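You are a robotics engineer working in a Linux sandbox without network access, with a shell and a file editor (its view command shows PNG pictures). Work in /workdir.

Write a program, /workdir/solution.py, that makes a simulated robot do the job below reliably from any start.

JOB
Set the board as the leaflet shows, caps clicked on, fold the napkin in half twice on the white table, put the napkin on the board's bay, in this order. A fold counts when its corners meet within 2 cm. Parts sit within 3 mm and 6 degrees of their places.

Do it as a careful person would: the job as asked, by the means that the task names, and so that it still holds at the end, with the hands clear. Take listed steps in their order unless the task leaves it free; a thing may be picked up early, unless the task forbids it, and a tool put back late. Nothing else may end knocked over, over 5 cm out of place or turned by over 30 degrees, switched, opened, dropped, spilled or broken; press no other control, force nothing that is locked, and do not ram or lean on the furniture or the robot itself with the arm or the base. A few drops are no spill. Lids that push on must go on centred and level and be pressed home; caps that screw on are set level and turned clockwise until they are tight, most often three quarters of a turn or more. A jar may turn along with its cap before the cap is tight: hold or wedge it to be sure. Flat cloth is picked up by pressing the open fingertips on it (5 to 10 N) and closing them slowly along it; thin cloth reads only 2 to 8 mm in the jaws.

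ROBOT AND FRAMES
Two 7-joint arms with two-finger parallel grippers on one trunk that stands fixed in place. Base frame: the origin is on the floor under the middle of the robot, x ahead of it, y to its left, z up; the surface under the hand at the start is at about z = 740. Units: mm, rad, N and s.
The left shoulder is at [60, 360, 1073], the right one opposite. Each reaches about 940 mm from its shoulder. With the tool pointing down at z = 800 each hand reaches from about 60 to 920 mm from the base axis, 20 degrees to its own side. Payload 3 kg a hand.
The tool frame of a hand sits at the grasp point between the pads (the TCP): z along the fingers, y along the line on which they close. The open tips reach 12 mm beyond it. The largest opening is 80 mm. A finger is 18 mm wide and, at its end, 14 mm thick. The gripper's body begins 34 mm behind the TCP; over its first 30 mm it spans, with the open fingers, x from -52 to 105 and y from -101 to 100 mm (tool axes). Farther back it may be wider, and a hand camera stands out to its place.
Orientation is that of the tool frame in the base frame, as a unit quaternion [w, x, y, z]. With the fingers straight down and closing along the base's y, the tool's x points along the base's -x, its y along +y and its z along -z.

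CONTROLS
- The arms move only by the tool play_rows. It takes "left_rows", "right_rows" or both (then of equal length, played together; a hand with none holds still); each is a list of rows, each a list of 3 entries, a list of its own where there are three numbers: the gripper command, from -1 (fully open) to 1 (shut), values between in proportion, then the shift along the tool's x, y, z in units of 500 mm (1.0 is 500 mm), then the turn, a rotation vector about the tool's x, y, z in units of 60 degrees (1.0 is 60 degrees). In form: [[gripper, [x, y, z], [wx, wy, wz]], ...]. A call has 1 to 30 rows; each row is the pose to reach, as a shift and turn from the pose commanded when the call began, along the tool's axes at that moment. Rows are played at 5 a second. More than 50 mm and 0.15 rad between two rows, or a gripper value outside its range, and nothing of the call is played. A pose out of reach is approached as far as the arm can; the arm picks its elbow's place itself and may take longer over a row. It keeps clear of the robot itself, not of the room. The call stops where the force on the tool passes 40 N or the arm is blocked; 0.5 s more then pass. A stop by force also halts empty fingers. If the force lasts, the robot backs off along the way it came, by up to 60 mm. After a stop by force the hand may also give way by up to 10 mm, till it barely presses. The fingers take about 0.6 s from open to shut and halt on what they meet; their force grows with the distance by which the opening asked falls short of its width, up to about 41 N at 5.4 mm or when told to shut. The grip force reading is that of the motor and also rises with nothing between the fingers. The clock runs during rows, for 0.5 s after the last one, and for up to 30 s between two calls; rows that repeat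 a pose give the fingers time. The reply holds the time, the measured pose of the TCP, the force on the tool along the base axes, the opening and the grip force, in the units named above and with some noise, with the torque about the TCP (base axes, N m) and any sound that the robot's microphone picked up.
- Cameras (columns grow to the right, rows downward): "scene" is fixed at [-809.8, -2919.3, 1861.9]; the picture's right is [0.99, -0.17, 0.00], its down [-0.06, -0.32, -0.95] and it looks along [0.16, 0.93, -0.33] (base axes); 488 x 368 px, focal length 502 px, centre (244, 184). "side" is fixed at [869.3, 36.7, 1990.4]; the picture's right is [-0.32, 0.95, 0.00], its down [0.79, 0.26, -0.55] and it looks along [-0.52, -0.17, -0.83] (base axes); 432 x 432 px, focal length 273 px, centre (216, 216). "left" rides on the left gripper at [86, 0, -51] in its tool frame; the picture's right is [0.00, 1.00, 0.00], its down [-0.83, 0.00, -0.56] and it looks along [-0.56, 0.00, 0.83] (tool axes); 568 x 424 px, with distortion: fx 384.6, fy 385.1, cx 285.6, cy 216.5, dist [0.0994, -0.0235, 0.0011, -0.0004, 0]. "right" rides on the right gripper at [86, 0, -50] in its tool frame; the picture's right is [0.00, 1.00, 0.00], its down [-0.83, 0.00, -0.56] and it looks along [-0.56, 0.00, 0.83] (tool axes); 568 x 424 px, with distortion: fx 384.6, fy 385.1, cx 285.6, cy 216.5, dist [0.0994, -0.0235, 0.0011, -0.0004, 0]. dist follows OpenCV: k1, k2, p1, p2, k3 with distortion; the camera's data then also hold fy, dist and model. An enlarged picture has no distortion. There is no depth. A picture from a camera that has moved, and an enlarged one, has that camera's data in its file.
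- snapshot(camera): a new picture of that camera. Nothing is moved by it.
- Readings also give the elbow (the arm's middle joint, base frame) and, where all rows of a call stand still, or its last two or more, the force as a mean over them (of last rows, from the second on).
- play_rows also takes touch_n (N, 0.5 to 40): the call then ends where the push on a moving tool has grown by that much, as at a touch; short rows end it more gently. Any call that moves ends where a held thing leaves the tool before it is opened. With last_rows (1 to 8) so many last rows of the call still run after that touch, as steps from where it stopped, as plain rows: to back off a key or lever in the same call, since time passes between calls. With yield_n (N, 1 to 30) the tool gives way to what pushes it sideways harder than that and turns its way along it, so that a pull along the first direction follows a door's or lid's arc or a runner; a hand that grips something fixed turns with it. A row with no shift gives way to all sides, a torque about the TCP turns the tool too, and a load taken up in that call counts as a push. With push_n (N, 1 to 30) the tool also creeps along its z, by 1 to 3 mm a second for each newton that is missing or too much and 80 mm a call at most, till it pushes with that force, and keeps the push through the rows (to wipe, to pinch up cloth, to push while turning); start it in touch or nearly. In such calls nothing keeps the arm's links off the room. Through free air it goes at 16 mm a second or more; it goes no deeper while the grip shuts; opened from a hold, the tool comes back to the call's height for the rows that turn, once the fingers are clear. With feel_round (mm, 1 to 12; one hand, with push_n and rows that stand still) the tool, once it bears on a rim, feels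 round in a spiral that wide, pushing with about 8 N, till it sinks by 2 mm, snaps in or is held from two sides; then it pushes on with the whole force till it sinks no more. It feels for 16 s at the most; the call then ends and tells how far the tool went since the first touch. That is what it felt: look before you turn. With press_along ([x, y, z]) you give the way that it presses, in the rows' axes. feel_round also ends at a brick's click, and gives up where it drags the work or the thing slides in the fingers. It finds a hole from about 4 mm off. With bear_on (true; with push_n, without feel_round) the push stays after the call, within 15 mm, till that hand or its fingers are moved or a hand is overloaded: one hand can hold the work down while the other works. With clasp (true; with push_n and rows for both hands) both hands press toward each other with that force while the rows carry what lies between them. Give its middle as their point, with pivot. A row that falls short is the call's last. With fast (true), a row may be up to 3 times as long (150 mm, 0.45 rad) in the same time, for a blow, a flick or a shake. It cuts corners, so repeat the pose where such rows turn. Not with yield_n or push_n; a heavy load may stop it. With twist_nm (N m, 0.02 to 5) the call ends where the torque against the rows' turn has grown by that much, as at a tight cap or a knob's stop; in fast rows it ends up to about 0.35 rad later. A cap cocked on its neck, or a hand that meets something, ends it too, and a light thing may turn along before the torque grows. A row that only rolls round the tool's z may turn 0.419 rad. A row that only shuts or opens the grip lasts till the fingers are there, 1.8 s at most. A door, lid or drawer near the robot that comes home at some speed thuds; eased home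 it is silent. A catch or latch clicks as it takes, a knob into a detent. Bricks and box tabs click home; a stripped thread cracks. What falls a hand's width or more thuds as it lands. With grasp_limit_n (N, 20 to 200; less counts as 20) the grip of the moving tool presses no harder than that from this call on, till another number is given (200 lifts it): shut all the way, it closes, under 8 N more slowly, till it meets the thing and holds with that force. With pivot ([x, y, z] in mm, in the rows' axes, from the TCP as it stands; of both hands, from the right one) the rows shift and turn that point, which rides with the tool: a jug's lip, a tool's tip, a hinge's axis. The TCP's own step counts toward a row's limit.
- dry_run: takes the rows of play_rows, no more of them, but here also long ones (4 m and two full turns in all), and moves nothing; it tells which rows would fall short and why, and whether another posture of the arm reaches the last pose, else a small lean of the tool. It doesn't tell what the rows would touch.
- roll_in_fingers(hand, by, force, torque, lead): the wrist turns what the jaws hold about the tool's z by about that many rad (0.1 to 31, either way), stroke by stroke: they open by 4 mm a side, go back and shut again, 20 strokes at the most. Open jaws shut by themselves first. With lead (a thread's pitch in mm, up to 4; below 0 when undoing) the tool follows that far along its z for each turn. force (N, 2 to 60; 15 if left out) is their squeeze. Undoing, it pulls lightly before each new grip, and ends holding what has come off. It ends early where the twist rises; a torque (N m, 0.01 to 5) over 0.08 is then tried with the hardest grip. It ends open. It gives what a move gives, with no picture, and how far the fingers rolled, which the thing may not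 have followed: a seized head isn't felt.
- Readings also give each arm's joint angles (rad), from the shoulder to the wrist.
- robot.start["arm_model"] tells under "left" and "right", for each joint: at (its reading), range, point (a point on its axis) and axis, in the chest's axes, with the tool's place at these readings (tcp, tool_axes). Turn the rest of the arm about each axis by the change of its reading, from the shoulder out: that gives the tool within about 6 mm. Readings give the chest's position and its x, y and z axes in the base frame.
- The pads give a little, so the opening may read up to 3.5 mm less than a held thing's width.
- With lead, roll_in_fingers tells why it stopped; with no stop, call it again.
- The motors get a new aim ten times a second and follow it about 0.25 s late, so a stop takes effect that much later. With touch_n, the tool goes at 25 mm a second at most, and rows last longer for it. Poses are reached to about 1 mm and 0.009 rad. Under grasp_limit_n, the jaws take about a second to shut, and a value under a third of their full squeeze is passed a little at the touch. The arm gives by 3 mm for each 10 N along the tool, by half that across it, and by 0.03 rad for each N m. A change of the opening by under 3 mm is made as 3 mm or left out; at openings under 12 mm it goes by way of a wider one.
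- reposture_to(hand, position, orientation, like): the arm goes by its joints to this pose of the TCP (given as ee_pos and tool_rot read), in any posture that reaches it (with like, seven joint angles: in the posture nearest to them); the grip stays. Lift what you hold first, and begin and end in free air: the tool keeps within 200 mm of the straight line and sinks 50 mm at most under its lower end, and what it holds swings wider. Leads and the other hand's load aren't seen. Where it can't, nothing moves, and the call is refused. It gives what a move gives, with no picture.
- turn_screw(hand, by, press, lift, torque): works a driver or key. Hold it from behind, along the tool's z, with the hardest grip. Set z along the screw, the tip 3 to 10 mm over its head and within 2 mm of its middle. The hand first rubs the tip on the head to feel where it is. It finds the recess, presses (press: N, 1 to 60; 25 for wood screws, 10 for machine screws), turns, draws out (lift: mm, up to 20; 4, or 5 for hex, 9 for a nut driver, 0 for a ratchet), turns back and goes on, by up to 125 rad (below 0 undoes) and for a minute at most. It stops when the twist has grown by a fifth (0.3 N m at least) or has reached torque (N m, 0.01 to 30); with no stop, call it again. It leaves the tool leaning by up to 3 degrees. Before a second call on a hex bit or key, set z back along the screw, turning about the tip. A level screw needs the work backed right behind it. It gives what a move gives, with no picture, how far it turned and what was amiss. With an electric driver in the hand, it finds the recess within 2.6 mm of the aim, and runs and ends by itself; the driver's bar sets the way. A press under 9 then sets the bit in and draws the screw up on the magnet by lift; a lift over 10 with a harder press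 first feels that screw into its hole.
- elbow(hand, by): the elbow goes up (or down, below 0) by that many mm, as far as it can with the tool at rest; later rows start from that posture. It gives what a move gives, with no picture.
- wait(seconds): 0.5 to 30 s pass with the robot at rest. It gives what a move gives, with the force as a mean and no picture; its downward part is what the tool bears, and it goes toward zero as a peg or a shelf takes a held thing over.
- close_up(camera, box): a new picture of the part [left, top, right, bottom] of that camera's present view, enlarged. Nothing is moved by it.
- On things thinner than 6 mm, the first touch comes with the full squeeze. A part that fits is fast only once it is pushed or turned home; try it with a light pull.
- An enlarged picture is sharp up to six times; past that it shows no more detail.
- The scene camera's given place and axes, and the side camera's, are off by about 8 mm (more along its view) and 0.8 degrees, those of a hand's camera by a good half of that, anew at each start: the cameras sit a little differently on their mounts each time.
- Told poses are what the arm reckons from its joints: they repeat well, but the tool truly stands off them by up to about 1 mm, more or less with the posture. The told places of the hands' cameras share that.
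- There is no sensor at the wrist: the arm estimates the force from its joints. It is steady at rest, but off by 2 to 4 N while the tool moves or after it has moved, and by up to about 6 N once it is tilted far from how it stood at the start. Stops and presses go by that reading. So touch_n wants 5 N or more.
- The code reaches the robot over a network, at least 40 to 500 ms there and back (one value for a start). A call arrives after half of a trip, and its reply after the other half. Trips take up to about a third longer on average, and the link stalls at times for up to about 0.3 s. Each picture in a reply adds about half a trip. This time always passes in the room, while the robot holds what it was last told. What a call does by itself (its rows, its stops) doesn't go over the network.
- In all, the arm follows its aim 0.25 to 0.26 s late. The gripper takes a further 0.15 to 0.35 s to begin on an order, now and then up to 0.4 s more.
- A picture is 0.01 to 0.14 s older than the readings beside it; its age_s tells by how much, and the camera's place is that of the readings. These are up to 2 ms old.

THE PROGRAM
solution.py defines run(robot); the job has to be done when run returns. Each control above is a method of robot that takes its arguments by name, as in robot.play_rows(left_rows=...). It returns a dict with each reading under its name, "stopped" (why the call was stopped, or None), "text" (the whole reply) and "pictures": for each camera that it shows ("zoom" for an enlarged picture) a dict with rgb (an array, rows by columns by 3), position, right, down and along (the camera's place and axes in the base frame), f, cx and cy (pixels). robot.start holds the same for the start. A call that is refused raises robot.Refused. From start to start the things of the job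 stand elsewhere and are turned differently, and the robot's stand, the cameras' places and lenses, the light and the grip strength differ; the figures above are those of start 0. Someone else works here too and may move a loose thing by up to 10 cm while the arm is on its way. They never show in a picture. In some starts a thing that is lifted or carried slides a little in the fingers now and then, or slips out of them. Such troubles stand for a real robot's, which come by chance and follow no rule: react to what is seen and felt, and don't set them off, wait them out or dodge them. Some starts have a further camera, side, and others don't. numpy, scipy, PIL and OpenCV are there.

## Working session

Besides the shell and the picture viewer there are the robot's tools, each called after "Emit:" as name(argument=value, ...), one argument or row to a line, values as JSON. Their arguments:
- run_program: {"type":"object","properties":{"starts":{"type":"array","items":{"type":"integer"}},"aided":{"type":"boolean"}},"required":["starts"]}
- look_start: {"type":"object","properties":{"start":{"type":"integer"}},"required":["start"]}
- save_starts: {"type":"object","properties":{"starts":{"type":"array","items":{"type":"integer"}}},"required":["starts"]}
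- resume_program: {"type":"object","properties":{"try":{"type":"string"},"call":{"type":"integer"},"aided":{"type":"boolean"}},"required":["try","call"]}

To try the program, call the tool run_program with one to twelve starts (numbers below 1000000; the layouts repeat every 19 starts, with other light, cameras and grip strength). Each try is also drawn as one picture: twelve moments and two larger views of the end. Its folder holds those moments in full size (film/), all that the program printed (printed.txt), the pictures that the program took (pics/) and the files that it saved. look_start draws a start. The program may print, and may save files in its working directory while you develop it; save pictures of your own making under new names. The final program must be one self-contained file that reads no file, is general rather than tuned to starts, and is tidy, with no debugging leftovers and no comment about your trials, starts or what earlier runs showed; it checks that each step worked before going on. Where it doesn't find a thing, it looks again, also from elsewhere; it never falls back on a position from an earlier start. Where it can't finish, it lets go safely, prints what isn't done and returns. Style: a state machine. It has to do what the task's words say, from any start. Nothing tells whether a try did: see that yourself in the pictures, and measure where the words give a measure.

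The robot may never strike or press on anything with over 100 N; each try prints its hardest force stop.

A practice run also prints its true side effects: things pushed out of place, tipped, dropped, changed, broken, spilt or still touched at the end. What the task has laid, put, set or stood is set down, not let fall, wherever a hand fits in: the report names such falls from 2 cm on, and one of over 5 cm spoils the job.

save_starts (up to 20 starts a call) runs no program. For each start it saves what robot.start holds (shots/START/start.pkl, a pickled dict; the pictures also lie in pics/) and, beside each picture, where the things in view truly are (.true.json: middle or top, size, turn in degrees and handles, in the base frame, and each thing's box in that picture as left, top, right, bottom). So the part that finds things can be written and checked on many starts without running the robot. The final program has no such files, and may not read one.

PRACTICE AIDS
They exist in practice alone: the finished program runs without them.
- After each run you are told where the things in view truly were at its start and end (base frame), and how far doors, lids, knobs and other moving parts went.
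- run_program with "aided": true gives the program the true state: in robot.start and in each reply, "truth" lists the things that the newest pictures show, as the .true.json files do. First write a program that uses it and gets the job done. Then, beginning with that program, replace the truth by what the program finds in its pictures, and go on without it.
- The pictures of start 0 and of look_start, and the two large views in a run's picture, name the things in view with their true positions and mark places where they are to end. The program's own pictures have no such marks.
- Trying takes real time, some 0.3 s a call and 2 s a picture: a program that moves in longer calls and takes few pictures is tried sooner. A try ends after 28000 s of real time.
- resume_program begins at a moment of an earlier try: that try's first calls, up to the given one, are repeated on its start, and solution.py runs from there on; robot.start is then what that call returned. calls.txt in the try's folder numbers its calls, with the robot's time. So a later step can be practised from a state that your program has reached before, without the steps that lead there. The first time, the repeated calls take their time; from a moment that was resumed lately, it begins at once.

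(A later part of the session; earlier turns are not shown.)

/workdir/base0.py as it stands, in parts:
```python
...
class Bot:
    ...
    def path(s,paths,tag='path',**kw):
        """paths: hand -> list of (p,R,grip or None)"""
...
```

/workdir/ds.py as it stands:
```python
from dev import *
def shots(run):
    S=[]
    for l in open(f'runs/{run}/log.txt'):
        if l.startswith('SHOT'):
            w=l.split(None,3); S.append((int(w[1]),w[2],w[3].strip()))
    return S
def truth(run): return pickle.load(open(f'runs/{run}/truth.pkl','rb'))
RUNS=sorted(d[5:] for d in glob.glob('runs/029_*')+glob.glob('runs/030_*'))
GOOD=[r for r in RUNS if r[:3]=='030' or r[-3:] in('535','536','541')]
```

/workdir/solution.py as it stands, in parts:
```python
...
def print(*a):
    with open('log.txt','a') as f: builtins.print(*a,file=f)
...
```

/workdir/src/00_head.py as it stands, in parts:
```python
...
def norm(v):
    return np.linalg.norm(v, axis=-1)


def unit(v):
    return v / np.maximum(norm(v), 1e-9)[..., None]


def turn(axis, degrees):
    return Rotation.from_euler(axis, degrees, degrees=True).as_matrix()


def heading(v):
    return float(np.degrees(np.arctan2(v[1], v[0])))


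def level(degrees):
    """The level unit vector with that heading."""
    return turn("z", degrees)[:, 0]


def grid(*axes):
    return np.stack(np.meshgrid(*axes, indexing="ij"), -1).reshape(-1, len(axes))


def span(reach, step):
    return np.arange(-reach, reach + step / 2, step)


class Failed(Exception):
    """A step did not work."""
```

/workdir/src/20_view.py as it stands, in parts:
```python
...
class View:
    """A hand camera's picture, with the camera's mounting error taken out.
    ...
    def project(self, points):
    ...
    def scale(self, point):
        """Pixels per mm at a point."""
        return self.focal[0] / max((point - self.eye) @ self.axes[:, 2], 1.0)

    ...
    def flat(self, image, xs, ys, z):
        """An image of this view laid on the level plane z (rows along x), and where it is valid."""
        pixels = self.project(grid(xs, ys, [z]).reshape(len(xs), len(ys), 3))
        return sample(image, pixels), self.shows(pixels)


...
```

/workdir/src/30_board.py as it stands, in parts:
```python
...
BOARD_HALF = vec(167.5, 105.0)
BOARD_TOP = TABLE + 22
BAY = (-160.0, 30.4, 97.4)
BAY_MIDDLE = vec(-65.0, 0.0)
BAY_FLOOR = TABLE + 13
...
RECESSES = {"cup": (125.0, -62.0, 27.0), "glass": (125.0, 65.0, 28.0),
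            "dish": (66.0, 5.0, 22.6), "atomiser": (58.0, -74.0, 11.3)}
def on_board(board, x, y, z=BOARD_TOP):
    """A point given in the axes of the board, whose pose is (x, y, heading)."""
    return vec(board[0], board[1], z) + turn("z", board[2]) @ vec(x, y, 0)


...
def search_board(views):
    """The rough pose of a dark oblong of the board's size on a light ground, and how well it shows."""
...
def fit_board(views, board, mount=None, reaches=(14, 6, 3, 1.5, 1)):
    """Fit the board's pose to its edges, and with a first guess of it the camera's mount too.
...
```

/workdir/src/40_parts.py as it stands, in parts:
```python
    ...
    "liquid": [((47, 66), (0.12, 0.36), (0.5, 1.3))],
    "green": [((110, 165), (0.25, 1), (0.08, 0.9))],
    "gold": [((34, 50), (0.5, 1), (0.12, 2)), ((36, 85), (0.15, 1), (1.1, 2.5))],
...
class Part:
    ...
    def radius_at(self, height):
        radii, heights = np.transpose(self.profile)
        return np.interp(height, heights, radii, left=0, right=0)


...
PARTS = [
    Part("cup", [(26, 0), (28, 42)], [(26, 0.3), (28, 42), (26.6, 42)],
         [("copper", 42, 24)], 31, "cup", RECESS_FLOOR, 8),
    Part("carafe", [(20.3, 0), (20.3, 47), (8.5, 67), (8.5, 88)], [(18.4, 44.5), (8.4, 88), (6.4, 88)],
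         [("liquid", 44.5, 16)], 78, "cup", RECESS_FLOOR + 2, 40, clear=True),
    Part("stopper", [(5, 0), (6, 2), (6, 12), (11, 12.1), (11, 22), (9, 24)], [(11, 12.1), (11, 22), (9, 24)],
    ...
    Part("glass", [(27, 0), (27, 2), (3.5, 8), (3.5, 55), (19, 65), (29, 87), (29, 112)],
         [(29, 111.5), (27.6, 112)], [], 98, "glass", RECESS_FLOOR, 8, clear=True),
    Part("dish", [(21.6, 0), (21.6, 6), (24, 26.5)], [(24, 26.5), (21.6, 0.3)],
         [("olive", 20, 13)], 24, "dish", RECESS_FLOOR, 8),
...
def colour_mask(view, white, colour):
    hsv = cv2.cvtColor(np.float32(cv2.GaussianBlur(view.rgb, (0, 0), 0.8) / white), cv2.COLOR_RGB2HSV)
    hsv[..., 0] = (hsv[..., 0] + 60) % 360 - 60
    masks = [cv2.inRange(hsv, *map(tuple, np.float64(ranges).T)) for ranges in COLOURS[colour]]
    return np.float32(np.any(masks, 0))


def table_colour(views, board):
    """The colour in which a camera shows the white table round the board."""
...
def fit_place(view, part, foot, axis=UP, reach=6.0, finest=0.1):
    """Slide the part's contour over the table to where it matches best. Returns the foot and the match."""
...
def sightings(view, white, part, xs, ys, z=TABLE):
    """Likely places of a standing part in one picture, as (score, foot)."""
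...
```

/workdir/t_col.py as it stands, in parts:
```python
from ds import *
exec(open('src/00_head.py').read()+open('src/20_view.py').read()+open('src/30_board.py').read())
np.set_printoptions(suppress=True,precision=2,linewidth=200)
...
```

```bash
cd /workdir; python - <<'E'
import re
s=open('src/30_board.py').read().replace("BOARD_TOP = TABLE + 22","BOARD_TOP = TABLE + 21.5"); open('src/30_board.py','w').write(s)
s=open('src/40_parts.py').read()
s=s.replace('[(26, 0.3), (28, 42), (26.6, 42)]','[(25.8, 0.5), (27.9, 42), (26.4, 42)]').replace('[(18.4, 44.5), (8.4, 88), (6.4, 88)]','[(20.4, 2), (18.5, 45.5), (8.4, 88), (6.5, 88)]')
s=s.replace('[(29, 111.5), (27.6, 112)]','[(28.7, 112.2), (27.5, 112.2)]').replace('(24, 26.5)], [(24, 26.5), (21.6, 0.3)]','(24, 27)], [(23.9, 27), (21.3, 0.6)]')
s=s.replace('"green": [((110, 165), (0.25, 1), (0.08, 0.9))]','"green": [((80, 165), (0.2, 1), (0.08, 0.9))]')
open('src/40_parts.py','w').write(s)
E
cat > src/10_arms.py <<'E'
# ---------------------------------------------------------------- the arms
#
# A pose is (x, y, z, yaw, tilt, roll) of the grasp point. With all angles zero the fingers point
# down and close along y, the camera towards the robot; a positive tilt lowers the camera.

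HANDS = ("right", "left")
SHOULDERS = {"right": vec(60, -360, 1073), "left": vec(60, 360, 1073)}
YAW_RANGE = {"right": (-105, 190), "left": (-190, 105)}     # from the arm's own heading
PARKED = {"right": vec(420, -580, 1040, 0, 0, 0), "left": vec(420, 580, 1040, 0, 0, 0)}
DOWN = np.diag([-1.0, 1.0, -1.0])
CAMERA = vec(86, 0, -50)
CAMERA_SLANT = 34.0
OPEN = 80.0
LONGEST_STRETCH = 712.0


class Dropped(Failed):
    """What the hand held has left it."""


def pose_of(point, yaw=0.0, tilt=0.0, roll=0.0):
    return vec(*point, yaw, tilt, roll)


def axes_of(pose):
    return Rotation.from_euler("ZYX", [pose[3], -pose[4], pose[5]], degrees=True).as_matrix() @ DOWN


def shifted(pose, shift):
    return pose + vec(*shift, 0, 0, 0)


def at_height(pose, z):
    return vec(*pose[:2], z, *pose[3:])


def other(hand):
    return HANDS[1 - HANDS.index(hand)]


def arm_heading(hand, point):
    return heading(point[:2] - SHOULDERS[hand][:2])


def stretch(hand, pose):
    """The distance from the shoulder to the wrist."""
    fingers = axes_of(pose)[:, 2]
    flange = pose[:3] - 207 * fingers - SHOULDERS[hand]
    along = flange @ fingers
    return float(np.hypot(along, norm(flange - along * fingers) - 88))


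def in_steps(starts, paths, step):
    """Cut paths of equally many poses into equally many rows; also tells each row's goal."""
    fine, goals, last = {hand: [] for hand in paths}, [], dict(starts)
    for i in range(len(next(iter(paths.values())))):
        changes = {hand: path[i] - last[hand] for hand, path in paths.items()}
        count = int(np.ceil(max(max(norm(c[:3]) / step, norm(c[3:]) / 7.5, 0.1) for c in changes.values())))
        for hand, change in changes.items():
            fine[hand] += [last[hand] + change * (k + 1) / count for k in range(count)]
            last[hand] = paths[hand][i]
        goals += [i] * count
    return fine, goals


class Arms:
    """The robot's controls in terms of poses."""

    def __init__(self, robot):
        self.robot = robot
        self.reading = robot.start
        self.yaws = {hand: 0.0 for hand in HANDS}
        self.openings = {hand: OPEN for hand in HANDS}

    def pose(self, hand):
        w, x, y, z = self.reading[f"{hand}_tool_rot"]
        axes = Rotation.from_quat([x, y, z, w]).as_matrix()
        yaw, pitch, roll = Rotation.from_matrix(axes @ DOWN).as_euler("ZYX", degrees=True)
        self.yaws[hand] += (yaw - self.yaws[hand] + 180) % 360 - 180
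        return pose_of(self.reading[f"{hand}_ee_pos"], self.yaws[hand], -pitch, roll)

    def width(self, hand):
        return self.reading[f"{hand}_grip_width"]

    def rows(self, hand, poses, openings=None):
        now = self.pose(hand)
        axes = axes_of(now)
        openings = [self.openings[hand]] * len(poses) if openings is None else openings
        return [[float(1 - 2 * opening / OPEN), (axes.T @ (pose[:3] - now[:3]) / 500).tolist(),
                 (Rotation.from_matrix(axes.T @ axes_of(pose)).as_rotvec() / np.radians(60)).tolist()]
                for pose, opening in zip(poses, openings)]

    def play(self, rows, **options):
        """Play rows for some hands; returns why they stopped, or an empty text."""
        self.reading = self.robot.play_rows(**{f"{hand}_rows": r for hand, r in rows.items()}, **options)
        return self.reading["stopped"] or ""

    def follow(self, paths, step=45.0, cloth=False, **options):
        """Move the hands through their lists of poses together; returns whether a touch ended it."""
        for _ in range(40):
            fine, goals = in_steps({hand: self.pose(hand) for hand in paths}, paths, step)
            count = min(len(goals), 24)
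            stop = self.play({hand: self.rows(hand, poses[:count]) for hand, poses in fine.items()}, **options)
            if "left the tool" in stop:
                if not cloth:
                    raise Dropped("it slipped out of the fingers")
                hand = next(iter(paths))
                count = int(np.argmin(norm(np.array(fine[hand][:count])[:, :3] - self.pose(hand)[:3]))) + 1
            elif "passed its limit" in stop or "blocked" in stop:
                raise Failed(f"the arm met something ({stop})")
            elif stop:
                return True
            elif "push_n" not in options:
                for hand, poses in fine.items():
                    miss = self.pose(hand) - poses[count - 1]
                    if norm(miss[:3]) > 12 or norm(miss[3:]) > 5:
                        raise Failed(f"the {hand} hand cannot reach its goal")
            if count == len(goals):
                return False
            paths = {hand: path[goals[count]:] for hand, path in paths.items()}
        raise Failed("the move does not come to its end")

    def move(self, hand, *poses, **options):
        return self.follow({hand: poses}, **options)

    def grip(self, hands, *openings, **options):
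        """Open or shut the fingers through the given openings, with the hands at rest."""
        hands = [hands] if isinstance(hands, str) else hands
        rows = [[float(1 - 2 * opening / OPEN), [0, 0, 0], [0, 0, 0]] for opening in openings]
        self.openings.update({hand: openings[-1] for hand in hands})
        return self.play({hand: rows for hand in hands}, **options)

    def settle(self, hand):
        self.grip(hand, *[self.openings[hand]] * 2)

    def can_follow(self, hand, poses):
        return "short" not in self.robot.dry_run(**{f"{hand}_rows": self.rows(hand, poses)})["text"]

    def picture(self, hand, box=None):
        if box is None:
            return self.robot.snapshot(camera=hand)["pictures"][hand]
        return self.robot.close_up(camera=hand, box=box)["pictures"]["zoom"]


E
cat > src/50_room.py <<'E'
# ---------------------------------------------------------------- keeping clear

@dataclass
class Obstacle:
    """An upright oblong with rounded corners; with no size of its own it is a cylinder."""
    middle: np.ndarray
    top: float
    half: tuple = (0.0, 0.0)
    angle: float = 0.0
    radius: float = 0.0

    def distance(self, points):
        local = abs((points[..., :2] - self.middle[:2]) @ turn("z", self.angle)[:2, :2]) - self.half
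        beside = norm(np.maximum(local, 0)) + np.minimum(local.max(-1), 0) - self.radius
        return np.maximum(beside, points[..., 2] - self.top)


def hand_points(opening):
    """Points on the gripper's fingers, body, camera and wrist, in the tool's axes."""
    points = [grid([-9, 0, 9], vec(-1, 1) * (opening / 2 + out), [z])
              for z, thick in ((12, 14), (-5, 14), (-22, 26)) for out in (2, thick)]
    points += [grid([-half, 0, half], span(101, 101 / 8), [z]) for z, half in ((-34, 20), (-60, 26), (-95, 31))]
    points += [grid([-52, -38], [-17, 0, 17], [-42, -78]), grid([74, 91, 108], [-13, 0, 13], [-43, -78]),
               grid([40, 57], [0], [-75]), grid([0], [-95, 95], [-120, -155])]
    points += [55 * level(angle)[None] + vec(0, 0, z) for angle in range(0, 360, 30) for z in (-105, -170, -240)]
    return np.concatenate(points)


def clearance(points, obstacles):
    """The least distance from the obstacles of each set of points (the last axis but one)."""
    return np.min([obstacle.distance(points).min(-1) for obstacle in obstacles], 0)


def carried(points, poses):
    """Points in the tool's axes, at each of the poses."""
    return np.array([pose[:3] + points @ axes_of(pose).T for pose in poses])


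def coloured_obstacles(views, whites, colour, xs, ys, top, least_area):
    """Low things of one colour lying on the table, each as an oblong."""
    votes, seen = 0.0, 0.0
    for view, white in zip(views, whites):
        mask, valid = view.flat(colour_mask(view, white, colour), xs, ys, (TABLE + top) / 2)
        votes, seen = votes + mask * valid, seen + valid
    step = xs[1] - xs[0]
    mask = cv2.morphologyEx(np.uint8(votes > 0.6 * seen), cv2.MORPH_OPEN, np.ones((int(16 / step),) * 2))
    obstacles = []
    for outline in cv2.findContours(mask, cv2.RETR_EXTERNAL, cv2.CHAIN_APPROX_NONE)[0]:
        if cv2.contourArea(outline) * step ** 2 > least_area:
            middle, size, angle = cv2.minAreaRect(np.float32(np.c_[xs[outline[:, 0, 1]], ys[outline[:, 0, 0]]]))
            obstacles.append(Obstacle(vec(*middle), top, tuple(vec(*size) / 2), angle))
    return obstacles


def leaflet_foot(views, board):
    """The middle and heading of the long dark line on which the leaflet stands behind the board, or None."""
    step = 2.0
    xs, ys = board[0] + np.arange(150, 520, step), board[1] + np.arange(-420, 480, step)
    votes, seen = 0.0, 0.0
    for view in views:
        lines = cv2.morphologyEx(np.log(view.rgb[..., 1] + 10), cv2.MORPH_BLACKHAT, np.ones((7, 7)))
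        lines, valid = view.flat(cv2.dilate(np.tanh(5 * lines), np.ones((3, 3))), xs, ys, TABLE + 1)
        votes, seen = votes + lines * valid, seen + valid
    lines = np.float32(votes / np.maximum(seen, 1))
    angles, scores = span(12, 0.75), []
    for angle in angles:
        kernel = np.zeros((51, 211), np.float32)
        kernel[np.int32(np.round(25 - np.tan(np.radians(angle)) * span(105, 1))), np.arange(211)] = 1 / 211
        scores.append(cv2.filter2D(lines, -1, kernel, borderType=cv2.BORDER_CONSTANT))
    scores = np.array(scores)[:, :, :]
    scores[:, xs < board[0] + BOARD_HALF[0] + 15] = 0
    by_distance = scores.max((0, 2))
    if by_distance.max() < 0.35:
        return None
    nearest = int(np.argmax(by_distance > 0.75 * by_distance.max()))
    k, i, j = np.unravel_index(scores[:, nearest:nearest + 4].argmax(), scores[:, nearest:nearest + 4].shape)
    return vec(xs[nearest + i], ys[j], angles[k])


def leaflet_obstacles(foot):
    """The leaflet is a tent, 265 high, that leans back from its foot."""
    middle = vec(*foot[:2], 0) + 96 * level(foot[2])
    return [Obstacle(middle, TABLE + 265 * (i + 1) / 8, (99 - 12 * i, 235), foot[2]) for i in range(8)]


E
cat > src/70_job.py <<'E'
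# ---------------------------------------------------------------- the job

@dataclass
class Plan:
    """How one hand takes a part and where it sets it down."""
    hand: str
    pick: np.ndarray
    place: np.ndarray
    final: bool
    cost: float


class Job:
    """A state machine: each state is a method that returns the next state."""

    def __init__(self, robot):
        self.arms = Arms(robot)
        self.mounts = {hand: np.zeros(7) for hand in HANDS}
        self.whites = {}
        self.board = None
        self.fixed = []
        self.feet = {}
        self.home = []
        self.part = None
        self.plan = None
        self.held = None
        self.troubles = 0

    def run(self):
        state = self.find_board
        while state:
            try:
                state = state()
            except (Failed, self.arms.robot.Refused) as trouble:
                print(f"{state.__name__}: {trouble}")
                state = self.recover

    # ------------------------------------------------------------ moving about

    def obstacles(self, without=None):
        found = [Obstacle(vec(0, 0), TABLE - 6, radius=5000)] + self.fixed
        if self.board is not None:
            found.append(Obstacle(on_board(self.board, 99, 0), BOARD_TOP - 6, (68.5, 105), self.board[2]))
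            found.append(Obstacle(self.board, BAY_FLOOR - 6, tuple(BOARD_HALF), self.board[2]))
            found += [Obstacle(on_board(self.board, x, y), BOARD_TOP - 6, half, self.board[2])
                      for x, y, half in ((0, 101, (167, 4)), (0, -101, (167, 4)), (-164, 0, (4, 105)))]
        found += [Obstacle(self.feet[part.name], self.feet[part.name][2] + part.height, radius=part.radius)
                  for part in PARTS if part.name in self.feet and part is not without]
        return found

    def bulk(self, hand):
        """The hand and what it holds, as points in the tool's axes."""
        if self.held is None or hand != self.plan.hand:
            return hand_points(OPEN)
        foot, axis = self.held
        side = vec(0, 1, 0)
        rim = [np.cos(a) * np.cross(side, axis) + np.sin(a) * side for a in np.radians(range(0, 360, 30))]
        return np.concatenate([hand_points(self.arms.width(hand)), foot + self.part.radius * np.array(rim)])

    def travel(self, hand, goal):
        """Go up as far as need be, across, and down to the goal."""
        now, bulk, obstacles = self.arms.pose(hand), self.bulk(hand), self.obstacles()
        if norm(self.arms.pose(other(hand))[:2] - PARKED[other(hand)][:2]) > 30:
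            self.travel_alone(other(hand), PARKED[other(hand)])
        self.travel_alone(hand, goal)

    def travel_alone(self, hand, goal):
        now, bulk, obstacles = self.arms.pose(hand), self.bulk(hand), self.obstacles()
        routes = []
        for back in (0, 60, 130):
            for z in np.arange(min(now[2], goal[2]), 1130, 20):
                ends = [at_height(pose, max(pose[2], z)) for pose in (now, goal)]
                inward = [shifted(pose, (-back, 0, 0)) for pose in ends] if back else []
                across = [ends[0], *inward, ends[1]]
                fine = across[:1] + in_steps({hand: across[0]}, {hand: across[1:]}, 20)[0][hand]
                if max(stretch(hand, pose) for pose in fine) > max(LONGEST_STRETCH, stretch(hand, now)) + 4:
                    continue
                gap = clearance(carried(bulk, fine), obstacles).min()
                routes.append((max(0, 25 - gap) * 30 + z + back, across))
                if gap >= 25:
                    break
        if not routes:
            raise Failed(f"there is no way for the {hand} hand")
        self.arms.move(hand, *min(routes, key=lambda route: route[0])[1], goal)

    def view(self, hand, box=None):
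        return View(self.arms.picture(hand, box), self.mounts[hand])

    def look(self, hand, point, height, yaw=0.0):
        """A picture of a point of the table from that height, as steeply as the arm can reach."""
        for tilt in range(-25, 26, 5):
            eye = vec(*point[:2], TABLE + height) - height * np.tan(np.radians(CAMERA_SLANT + tilt - 4)) * level(yaw)
            pose = pose_of(eye - axes_of(pose_of(eye, yaw, tilt)) @ CAMERA, yaw, tilt)
            if stretch(hand, pose) < LONGEST_STRETCH - 15:
                break
        self.travel(hand, pose)
        self.arms.settle(hand)
        return self.view(hand)

    def nearer_hand(self, point):
        return "left" if point[1] > 0 else "right"

    # ------------------------------------------------------------ getting to know the table

    def find_board(self):
        arms = self.arms
        for hand in HANDS:
            arms.move(hand, at_height(arms.pose(hand), max(arms.pose(hand)[2], 1060)))
        arms.follow({hand: [at_height(PARKED[hand], 1080)] for hand in HANDS})
        views = []
        for points in ([(450, -150), (690, -100)], [(450, 200), (690, 200)], [(450, -450), (690, -450)]):
            views += [self.look(self.nearer_hand(point), point, 440) for point in points]
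            rough, score = search_board(views)
            board, _, share = fit_board(views, rough, np.zeros(7))
            if score > 0.35 and share > 0.55:
                self.board = board
                return self.calibrate
        raise Failed("the board is not to be seen")

    def calibrate(self):
        """Find how each hand's camera sits, from pictures of the board taken from all round."""
        for hand, side in (("left", 1), ("right", -1)):
            middle = on_board(self.board, -30, 40 * side, TABLE + 190)
            views = [self.look(hand, on_board(self.board, -60, 30 * side), 380)]
            for angle in (-130, -40, 50):
                self.travel(hand, pose_of(middle, arm_heading(hand, middle) + side * angle))
                self.arms.settle(hand)
                views.append(self.view(hand))
            views.append(self.look(hand, on_board(self.board, 70, 0), 290))
            board, mount, share = fit_board(views, self.board, np.zeros(7))
            if share < 0.55:
                raise Failed(f"the {hand} camera does not agree with the board")
            self.board, self.mounts[hand] = board, mount
            self.whites[hand] = table_colour(views, board)
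        return self.survey

    def search_area(self):
        return self.board[0] + np.arange(-230, 400, 1.5), self.board[1] + np.arange(-300, 640, 1.5)

    def survey(self):
        """Find the loose parts and what else stands on the table."""
        hands, views = [], []
        rounds = [[("right", -70, -120), ("right", 160, -120), ("right", 190, 60),
                   ("left", 180, 220), ("left", 160, 440), ("left", -70, 320)],
                  [("left", 60, 330), ("left", 280, 330), ("left", -100, 500), ("left", 250, 560),
                   ("right", 40, -220), ("right", 280, -200), ("right", -160, -220)]]
        for stops, height in zip(rounds, (420, 370)):
            for hand, x, y in stops:
                hands.append(hand)
                views.append(self.look(hand, on_board(self.board, x, y), height))
            self.feet = {name: self.feet[name] for name in self.home}
            whites = [self.whites[hand] for hand in hands]
            missing = [part for part in PARTS if part.name not in self.home and not self.spot(part, views, whites)]
            if not missing:
                break
        xs, ys = self.search_area()
        foot = leaflet_foot(views, self.board)
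        if foot is None:
            farthest = [f[0] + 45 for f in self.feet.values() if abs(f[1] - self.board[1] - 25) < 200]
            foot = vec(max([self.board[0] + 200, *farthest]), self.board[1] + 25, 0)
        bottles = Obstacle(on_board(self.board, 0, -800), TABLE + 108, (600, 490), self.board[2])
        self.fixed = leaflet_obstacles(foot) + [bottles]
        self.fixed += coloured_obstacles(views, whites, "green", xs, ys, TABLE + 35, 3000)
        self.fixed += coloured_obstacles(views, whites, "black", xs, ys[ys > self.board[1] + 110], TABLE + 12, 2000)
        if missing:
            raise Failed("not to be seen: " + ", ".join(part.name for part in missing))
        return self.choose

    def spot(self, part, views, whites):
        """Note where a loose part stands, if the pictures show it."""
        found = []
        for view, white in zip(views, whites):
            for score, foot in sightings(view, white, part, *self.search_area()):
                local = turn("z", -self.board[2]) @ (foot - vec(*self.board[:2], 0))
                if score > 0.1 and (abs(local[:2]) > BOARD_HALF + 5).any() and not self.taken(view, part, foot):
                    found.append((score, foot))
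        if found:
            self.feet[part.name] = max(found, key=lambda sighting: sighting[0])[1]
        return bool(found)

    def taken(self, view, part, foot):
        """Whether what shows at that place is the atomiser's gilt top rather than the cap."""
        if part.name != "cap" or "atomiser" not in self.feet:
            return False
        top = self.feet["atomiser"] + 68 * UP
        return norm(view.project(foot + part.height * UP) - view.project(top)) < 14 * view.scale(top)

    # ------------------------------------------------------------ setting the board

    def seat_of(self, part):
        """Where the part's foot belongs."""
        host = {"carafe": "cup", "stopper": "carafe", "cap": "atomiser"}.get(part.name)
        if host:
            return vec(*self.feet[host][:2], part.seat_z)
        return on_board(self.board, *RECESSES[part.seat][:2], part.seat_z)

    def stance(self, hand, point, tilt, opening, obstacles):
        """The best pose, and its cost, in which the hand comes straight down to a point."""
        own = arm_heading(hand, point)
        yaws = np.arange(own + YAW_RANGE[hand][0], own + YAW_RANGE[hand][1], 5)
        poses = [pose_of(point, yaw, tilt) for yaw in yaws]
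        gaps = clearance(carried(hand_points(opening), poses), obstacles)
        stretches = np.array([max(stretch(hand, pose), stretch(hand, shifted(pose, 130 * UP))) for pose in poses])
        costs = abs(yaws - own) / 15 + np.maximum(0, 16 - gaps) ** 2 / 6 + np.maximum(0, stretches - 680) / 3
        costs[(gaps < 2) | (stretches > LONGEST_STRETCH)] = np.inf
        return poses[costs.argmin()], float(costs.min())

    def choose(self):
        """Take the next part of the leaflet and plan which hand moves it, and how."""
        waiting = [part for part in PARTS if part.name not in self.home]
        if not waiting:
            return self.find_napkin
        part = self.part = waiting[0]
        if part.name not in self.feet:
            return self.survey
        foot, grip = self.feet[part.name], part.grip_height * UP
        width = 2 * part.radius_at(part.grip_height)
        obstacles = self.obstacles(without=part)
        goals = [(self.seat_of(part), True)]
        bay = on_board(self.board, *BAY_MIDDLE, BAY_FLOOR)
        if norm(foot[:2] - bay[:2]) > 80:
            goals.append((bay, False))
        plans = []
        for hand in HANDS:
            for tilt in (0, 7, 14, 21, -10):
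                pick, pick_cost = self.stance(hand, foot + grip, tilt, min(OPEN, width + 20), obstacles)
                for goal, final in goals:
                    place, cost = self.stance(hand, goal + grip, tilt, width + 10, obstacles)
                    cost += pick_cost + abs(tilt) * (2.0 if final and part.clicks else 0.7) + (0 if final else 22)
                    plans.append(Plan(hand, pick, place, final, cost))
        self.plan = min(plans, key=lambda plan: plan.cost)
        if not np.isfinite(self.plan.cost):
            raise Failed(f"no hand gets at the {part.name}")
        return self.approach

    def approach(self):
        """Hover over the part and see whether all still stands as planned."""
        part, hand = self.part, self.plan.hand
        foot = self.feet[part.name]
        self.arms.openings[hand] = OPEN
        self.travel(hand, at_height(self.plan.pick, max(foot[2] + part.height + 70, TABLE + 120)))
        self.arms.settle(hand)
        seen, fit = fit_place(self.view(hand), part, foot, reach=9.0)
        if fit < 0.3:
            del self.feet[part.name]
            raise Failed(f"the {part.name} is no longer there")
        self.feet[part.name] = seen
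        return self.grasp

    def grasp(self):
        part, hand, arms = self.part, self.plan.hand, self.arms
        foot = self.feet[part.name]
        width = 2 * part.radius_at(part.grip_height)
        pick = pose_of(foot + part.grip_height * UP, *self.plan.pick[3:])
        arms.openings[hand] = min(OPEN, width + 20)
        arms.move(hand, at_height(pick, foot[2] + part.height + 25), step=25)
        if arms.move(hand, pick, step=5, touch_n=8):
            raise Failed(f"the hand met something over the {part.name}")
        arms.move(hand, pick)
        self.view(hand)
        arms.grip(hand, 0, 0, grasp_limit_n=28)
        if abs(arms.width(hand) + 1.5 - width) > 4:
            raise Failed(f"the fingers missed the {part.name}")
        now = arms.pose(hand)
        axes = axes_of(now)
        self.held = ((foot - now[:3]) @ axes * vec(1, 0, 1), unit(UP @ axes * vec(1, 0, 1)))
        del self.feet[part.name]
        self.view(hand)
        arms.move(hand, shifted(pick, 30 * UP), step=10)
        return self.carry

    def pose_for(self, foot):
        """The pose in which the held part stands upright with its foot at that point."""
        offset, axis = self.held
        pose = pose_of(foot, self.plan.place[3], np.degrees(np.arctan2(-axis[0], -axis[2])))
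        return shifted(pose, -axes_of(pose) @ offset)

    def goal(self):
        return self.seat_of(self.part) if self.plan.final else on_board(self.board, *BAY_MIDDLE, BAY_FLOOR)

    def carry(self):
        part, hand = self.part, self.plan.hand
        depth = part.depth if self.plan.final else 0
        self.travel(hand, self.pose_for(self.goal() + (depth + 35) * UP))
        self.arms.settle(hand)
        view = self.view(hand)
        board, _, share = fit_board([view], self.board, reaches=(3, 1.5, 1))
        self.note = (board - self.board, share)
        if share > 0.4:
            self.board = board
        host = {"carafe": "cup", "stopper": "carafe", "cap": "atomiser"}.get(part.name)
        if host and self.plan.final:
            seen, fit = fit_place(view, next(p for p in PARTS if p.name == host), self.feet[host], reach=3.0)
            self.note += (seen - self.feet[host], fit)
            self.feet[host] = seen
        return self.set_down

    def aim(self, foot):
        """Bring the held part's foot exactly to a point."""
        hand = self.plan.hand
        goal = self.pose_for(foot)
        for _ in range(4):
            self.arms.move(hand, goal, goal, step=10)
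            now = self.arms.pose(hand)
            if norm((now[:3] + axes_of(now) @ self.held[0] - foot)[:2]) < 0.25:
                break

    def foot_in_hand(self):
        now = self.arms.pose(self.plan.hand)
        return now[:3] + axes_of(now) @ self.held[0]

    def set_down(self):
        part, hand, arms = self.part, self.plan.hand, self.arms
        goal = self.goal()
        depth = part.depth if self.plan.final else 0
        self.aim(goal + (depth + 4) * UP)
        self.view(hand)
        arms.move(hand, self.pose_for(goal - 2 * UP), step=2.5, touch_n=7)
        if part.clicks and self.plan.final:
            arms.grip(hand, *[0] * 10, push_n=22)
        elif self.foot_in_hand()[2] > goal[2] + 3.5:
            arms.grip(hand, *[0] * 4, push_n=8, feel_round=3)
        self.note = self.foot_in_hand() - goal
        return self.release

    def release(self):
        part, hand, arms = self.part, self.plan.hand, self.arms
        goal = self.goal()
        arms.grip(hand, *[min(OPEN, arms.width(hand) + 12)] * 2)
        self.held = None
        now = arms.pose(hand)
        arms.move(hand, at_height(now, goal[2] + part.height + 25), step=10)
        arms.openings[hand] = OPEN
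        arms.move(hand, at_height(now, goal[2] + part.height + 70))
        arms.settle(hand)
        seen, fit = fit_place(self.view(hand), part, goal, reach=6.0)
        self.note = (seen - goal, fit)
        self.feet[part.name] = seen
        if self.plan.final:
            self.home.append(part.name)
        return self.choose

    def find_napkin(self):
        self.look("right", on_board(self.board, 90, 0), 330)
        return None

    def recover(self):
        return None


def run(robot):
    Job(robot).run()
E
cat > debug.py <<'E'


# ---- development only
import builtins, pickle, time, traceback, os, re
np.set_printoptions(suppress=True, precision=1, linewidth=220)
def log(*a):
    with open('log.txt', 'a') as f: builtins.print(*a, file=f)
def variant():
    m = re.search(r'start(\d+)', os.getcwd()); return int(m.group(1)) if m else -1
class Spy:
    def __init__(s, r): s.r = r; s.start = r.start; s.Refused = r.Refused; s.n = 0; s.t0 = time.time(); s.job = None; s.truth = {}; s.state = ''
    def __getattr__(s, name):
        def call(**k):
            o = getattr(s.r, name)(**k)
            T = {t['name']: t for t in o.get('truth', [])}; s.truth.update(T)
            if name in ('snapshot', 'close_up'):
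                s.n += 1; j = s.job
                o['state'] = {a: b for a, b in j.arms.reading.items() if a not in ('pictures', 'truth', 'text')}; o['cam'] = k['camera']
                o['job'] = dict(state=s.state, mounts=j.mounts, whites=j.whites, board=j.board, feet=j.feet, held=j.held, part=j.part and j.part.name, poses={h: j.arms.pose(h) for h in HANDS})
                pickle.dump(o, open('snap%03d.pkl' % s.n, 'wb')); t = T.get(FULL.get(j.part and j.part.name))
                log('  SHOT', s.n, k['camera'], s.state, *([t['centre'], 'tilt', t.get('tilt')] if t else []), *([np.int32(T['napkin']['own_corners']).tolist()] if 'napkin' in T and len(j.home) == 7 else []))
            elif name == 'dry_run': log('  dry', o['text'][:300])
            else:
                hs = [h for h in HANDS if h + '_rows' in k or k.get('hand') == h]
                log('  t=%.1f' % o['time'], [len(k.get(h + '_rows', [])) for h in hs][:1], {a: b for a, b in k.items() if 'rows' not in a} or '', *[f"{h[0]} {o[h+'_ee_pos']} F={o[h+'_contact_force']} T={o[h+'_torque']} w={o[h+'_grip_width']} gf={o[h+'_gripper_force']}" for h in hs], *(['STOP ' + o['stopped']] if o['stopped'] else []))
                for l in o['text'].split('\n'):
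                    if not l.startswith(('time', 'left_', 'right_', 'chest', 'right joints', 'left joints', 'stopped', 'stops so')): log('     >', l)
            return o
        return call
FULL = {'cup': 'copper cup', 'carafe': 'small carafe', 'stopper': 'carafe stopper', 'glass': 'small martini glass', 'dish': 'olive dish', 'atomiser': 'vermouth atomiser', 'cap': 'atomiser cap'}
STATES = re.findall(r'return self\.(\w+)\n', SOURCE) + ['find_board', 'recover']
def wrap(name):
    f = getattr(Job, name)
    def g(self):
        spy = self.arms.robot; spy.state = name; self.note = ''
        log('STATE', name, self.part.name if self.part else '', 't=%.0f real=%.0f' % (self.arms.reading['time'], time.time() - spy.t0))
        try: n = f(self)
        except Exception as e: log('FAIL', name, repr(e)); raise
        if name == 'calibrate': log('NOTE', self.board, {h: m.round() for h, m in self.mounts.items()})
        if name == 'survey': log('NOTE', {k: v[:2].round().tolist() for k, v in self.feet.items()}, [(o.middle[:2].round().tolist(), np.round(o.half).tolist(), round(o.angle)) for o in self.fixed[:1] + self.fixed[9:]])
        if name == 'choose' and self.plan: log('NOTE', self.part.name, self.plan.hand, self.plan.pick[:5], self.plan.place[:5], self.plan.final, '%.0f' % self.plan.cost)
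        if not isinstance(self.note, str) or self.note: log('NOTE', name, *[np.round(v, 2).tolist() if not isinstance(v, str) else v for v in (self.note if isinstance(self.note, tuple) else [self.note])])
        return n
    g.__name__ = name; setattr(Job, name, g)
for _n in set(STATES):
    if callable(getattr(Job, _n, None)): wrap(_n)
def run(robot):
    spy = Spy(robot); spy.job = Job(spy)
    try: HOOK(spy.job); spy.job.run()
    except Exception: log(traceback.format_exc()); builtins.print(traceback.format_exc()[-500:])
def HOOK(job): pass
E
cat > build.sh <<'E'
#!/bin/bash
# build.sh final | build.sh [hook files]
cd /workdir; cat src/*.py > core.py
if [ "$1" = final ]; then cp core.py solution.py; else
python - "$@" <<'P'
import sys,re
s=open('core.py').read(); names=''.join('return self.%s\n'%n for n in set(re.findall(r'return self\.(\w+)\n',s)))
open('solution.py','w').write(s+'\nSOURCE = %r\n'%names+open('debug.py').read()+''.join(open(f).read() for f in sys.argv[1:]))
P
fi; python -c "import solution"
E
chmod +x build.sh; ./build.sh; python - <<'E'
import sys; sys.argv=['x']
from solution import *
for t in (0,15,-20):
    p=pose_of((0,0,0),30,t); ax=axes_of(p); a=UP@ax; print(t,np.degrees(np.arctan2(-a[0],-a[2])),(ax@CAMERA))
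E
```

```text
0 -0.0 [-74.5 -43.   50. ]
15 14.999999999999996 [-83.1 -48.   26. ]
-20 -20.0 [-55.2 -31.9  76.4]
```

```bash
cd /workdir; ls; cat build.sh; wc -l src/*; ls runs | tail -5
```

```text
all_truth.txt
base0.py
base1.py
build.sh
cal0.py
cl.py
core.py
debug.py
dev.py
ds.py
exp.py
exp2.py
exp3.py
exp4.py
exp5.py
exp6.py
exp7.py
exp8.py
exp9.py
exp_cloth.py
lay.py
lg.sh
mont.py
mounts.pkl
par.py
pics
runs
shots
solution.py
src
start0
t_cal.py
t_col.py
t_det.py
t_fit.py
t_ring.py
v
vl.py
zm.py
#!/bin/bash
# build.sh final | build.sh [hook files]
cd /workdir; cat src/*.py > core.py
if [ "$1" = final ]; then cp core.py solution.py; else
python - "$@" <<'P'
import sys,re
s=open('core.py').read(); names=''.join('return self.%s\n'%n for n in set(re.findall(r'return self\.(\w+)\n',s)))
open('solution.py','w').write(s+'\nSOURCE = %r\n'%names+open('debug.py').read()+''.join(open(f).read() for f in sys.argv[1:]))
P
fi; python -c "import solution"
   52 src/00_head.py
  144 src/10_arms.py
   91 src/20_view.py
  130 src/30_board.py
  173 src/40_parts.py
   85 src/50_room.py
  352 src/70_job.py
 1027 total
030_start548
030_start549
030_start550
030_start558
x022_start253
```

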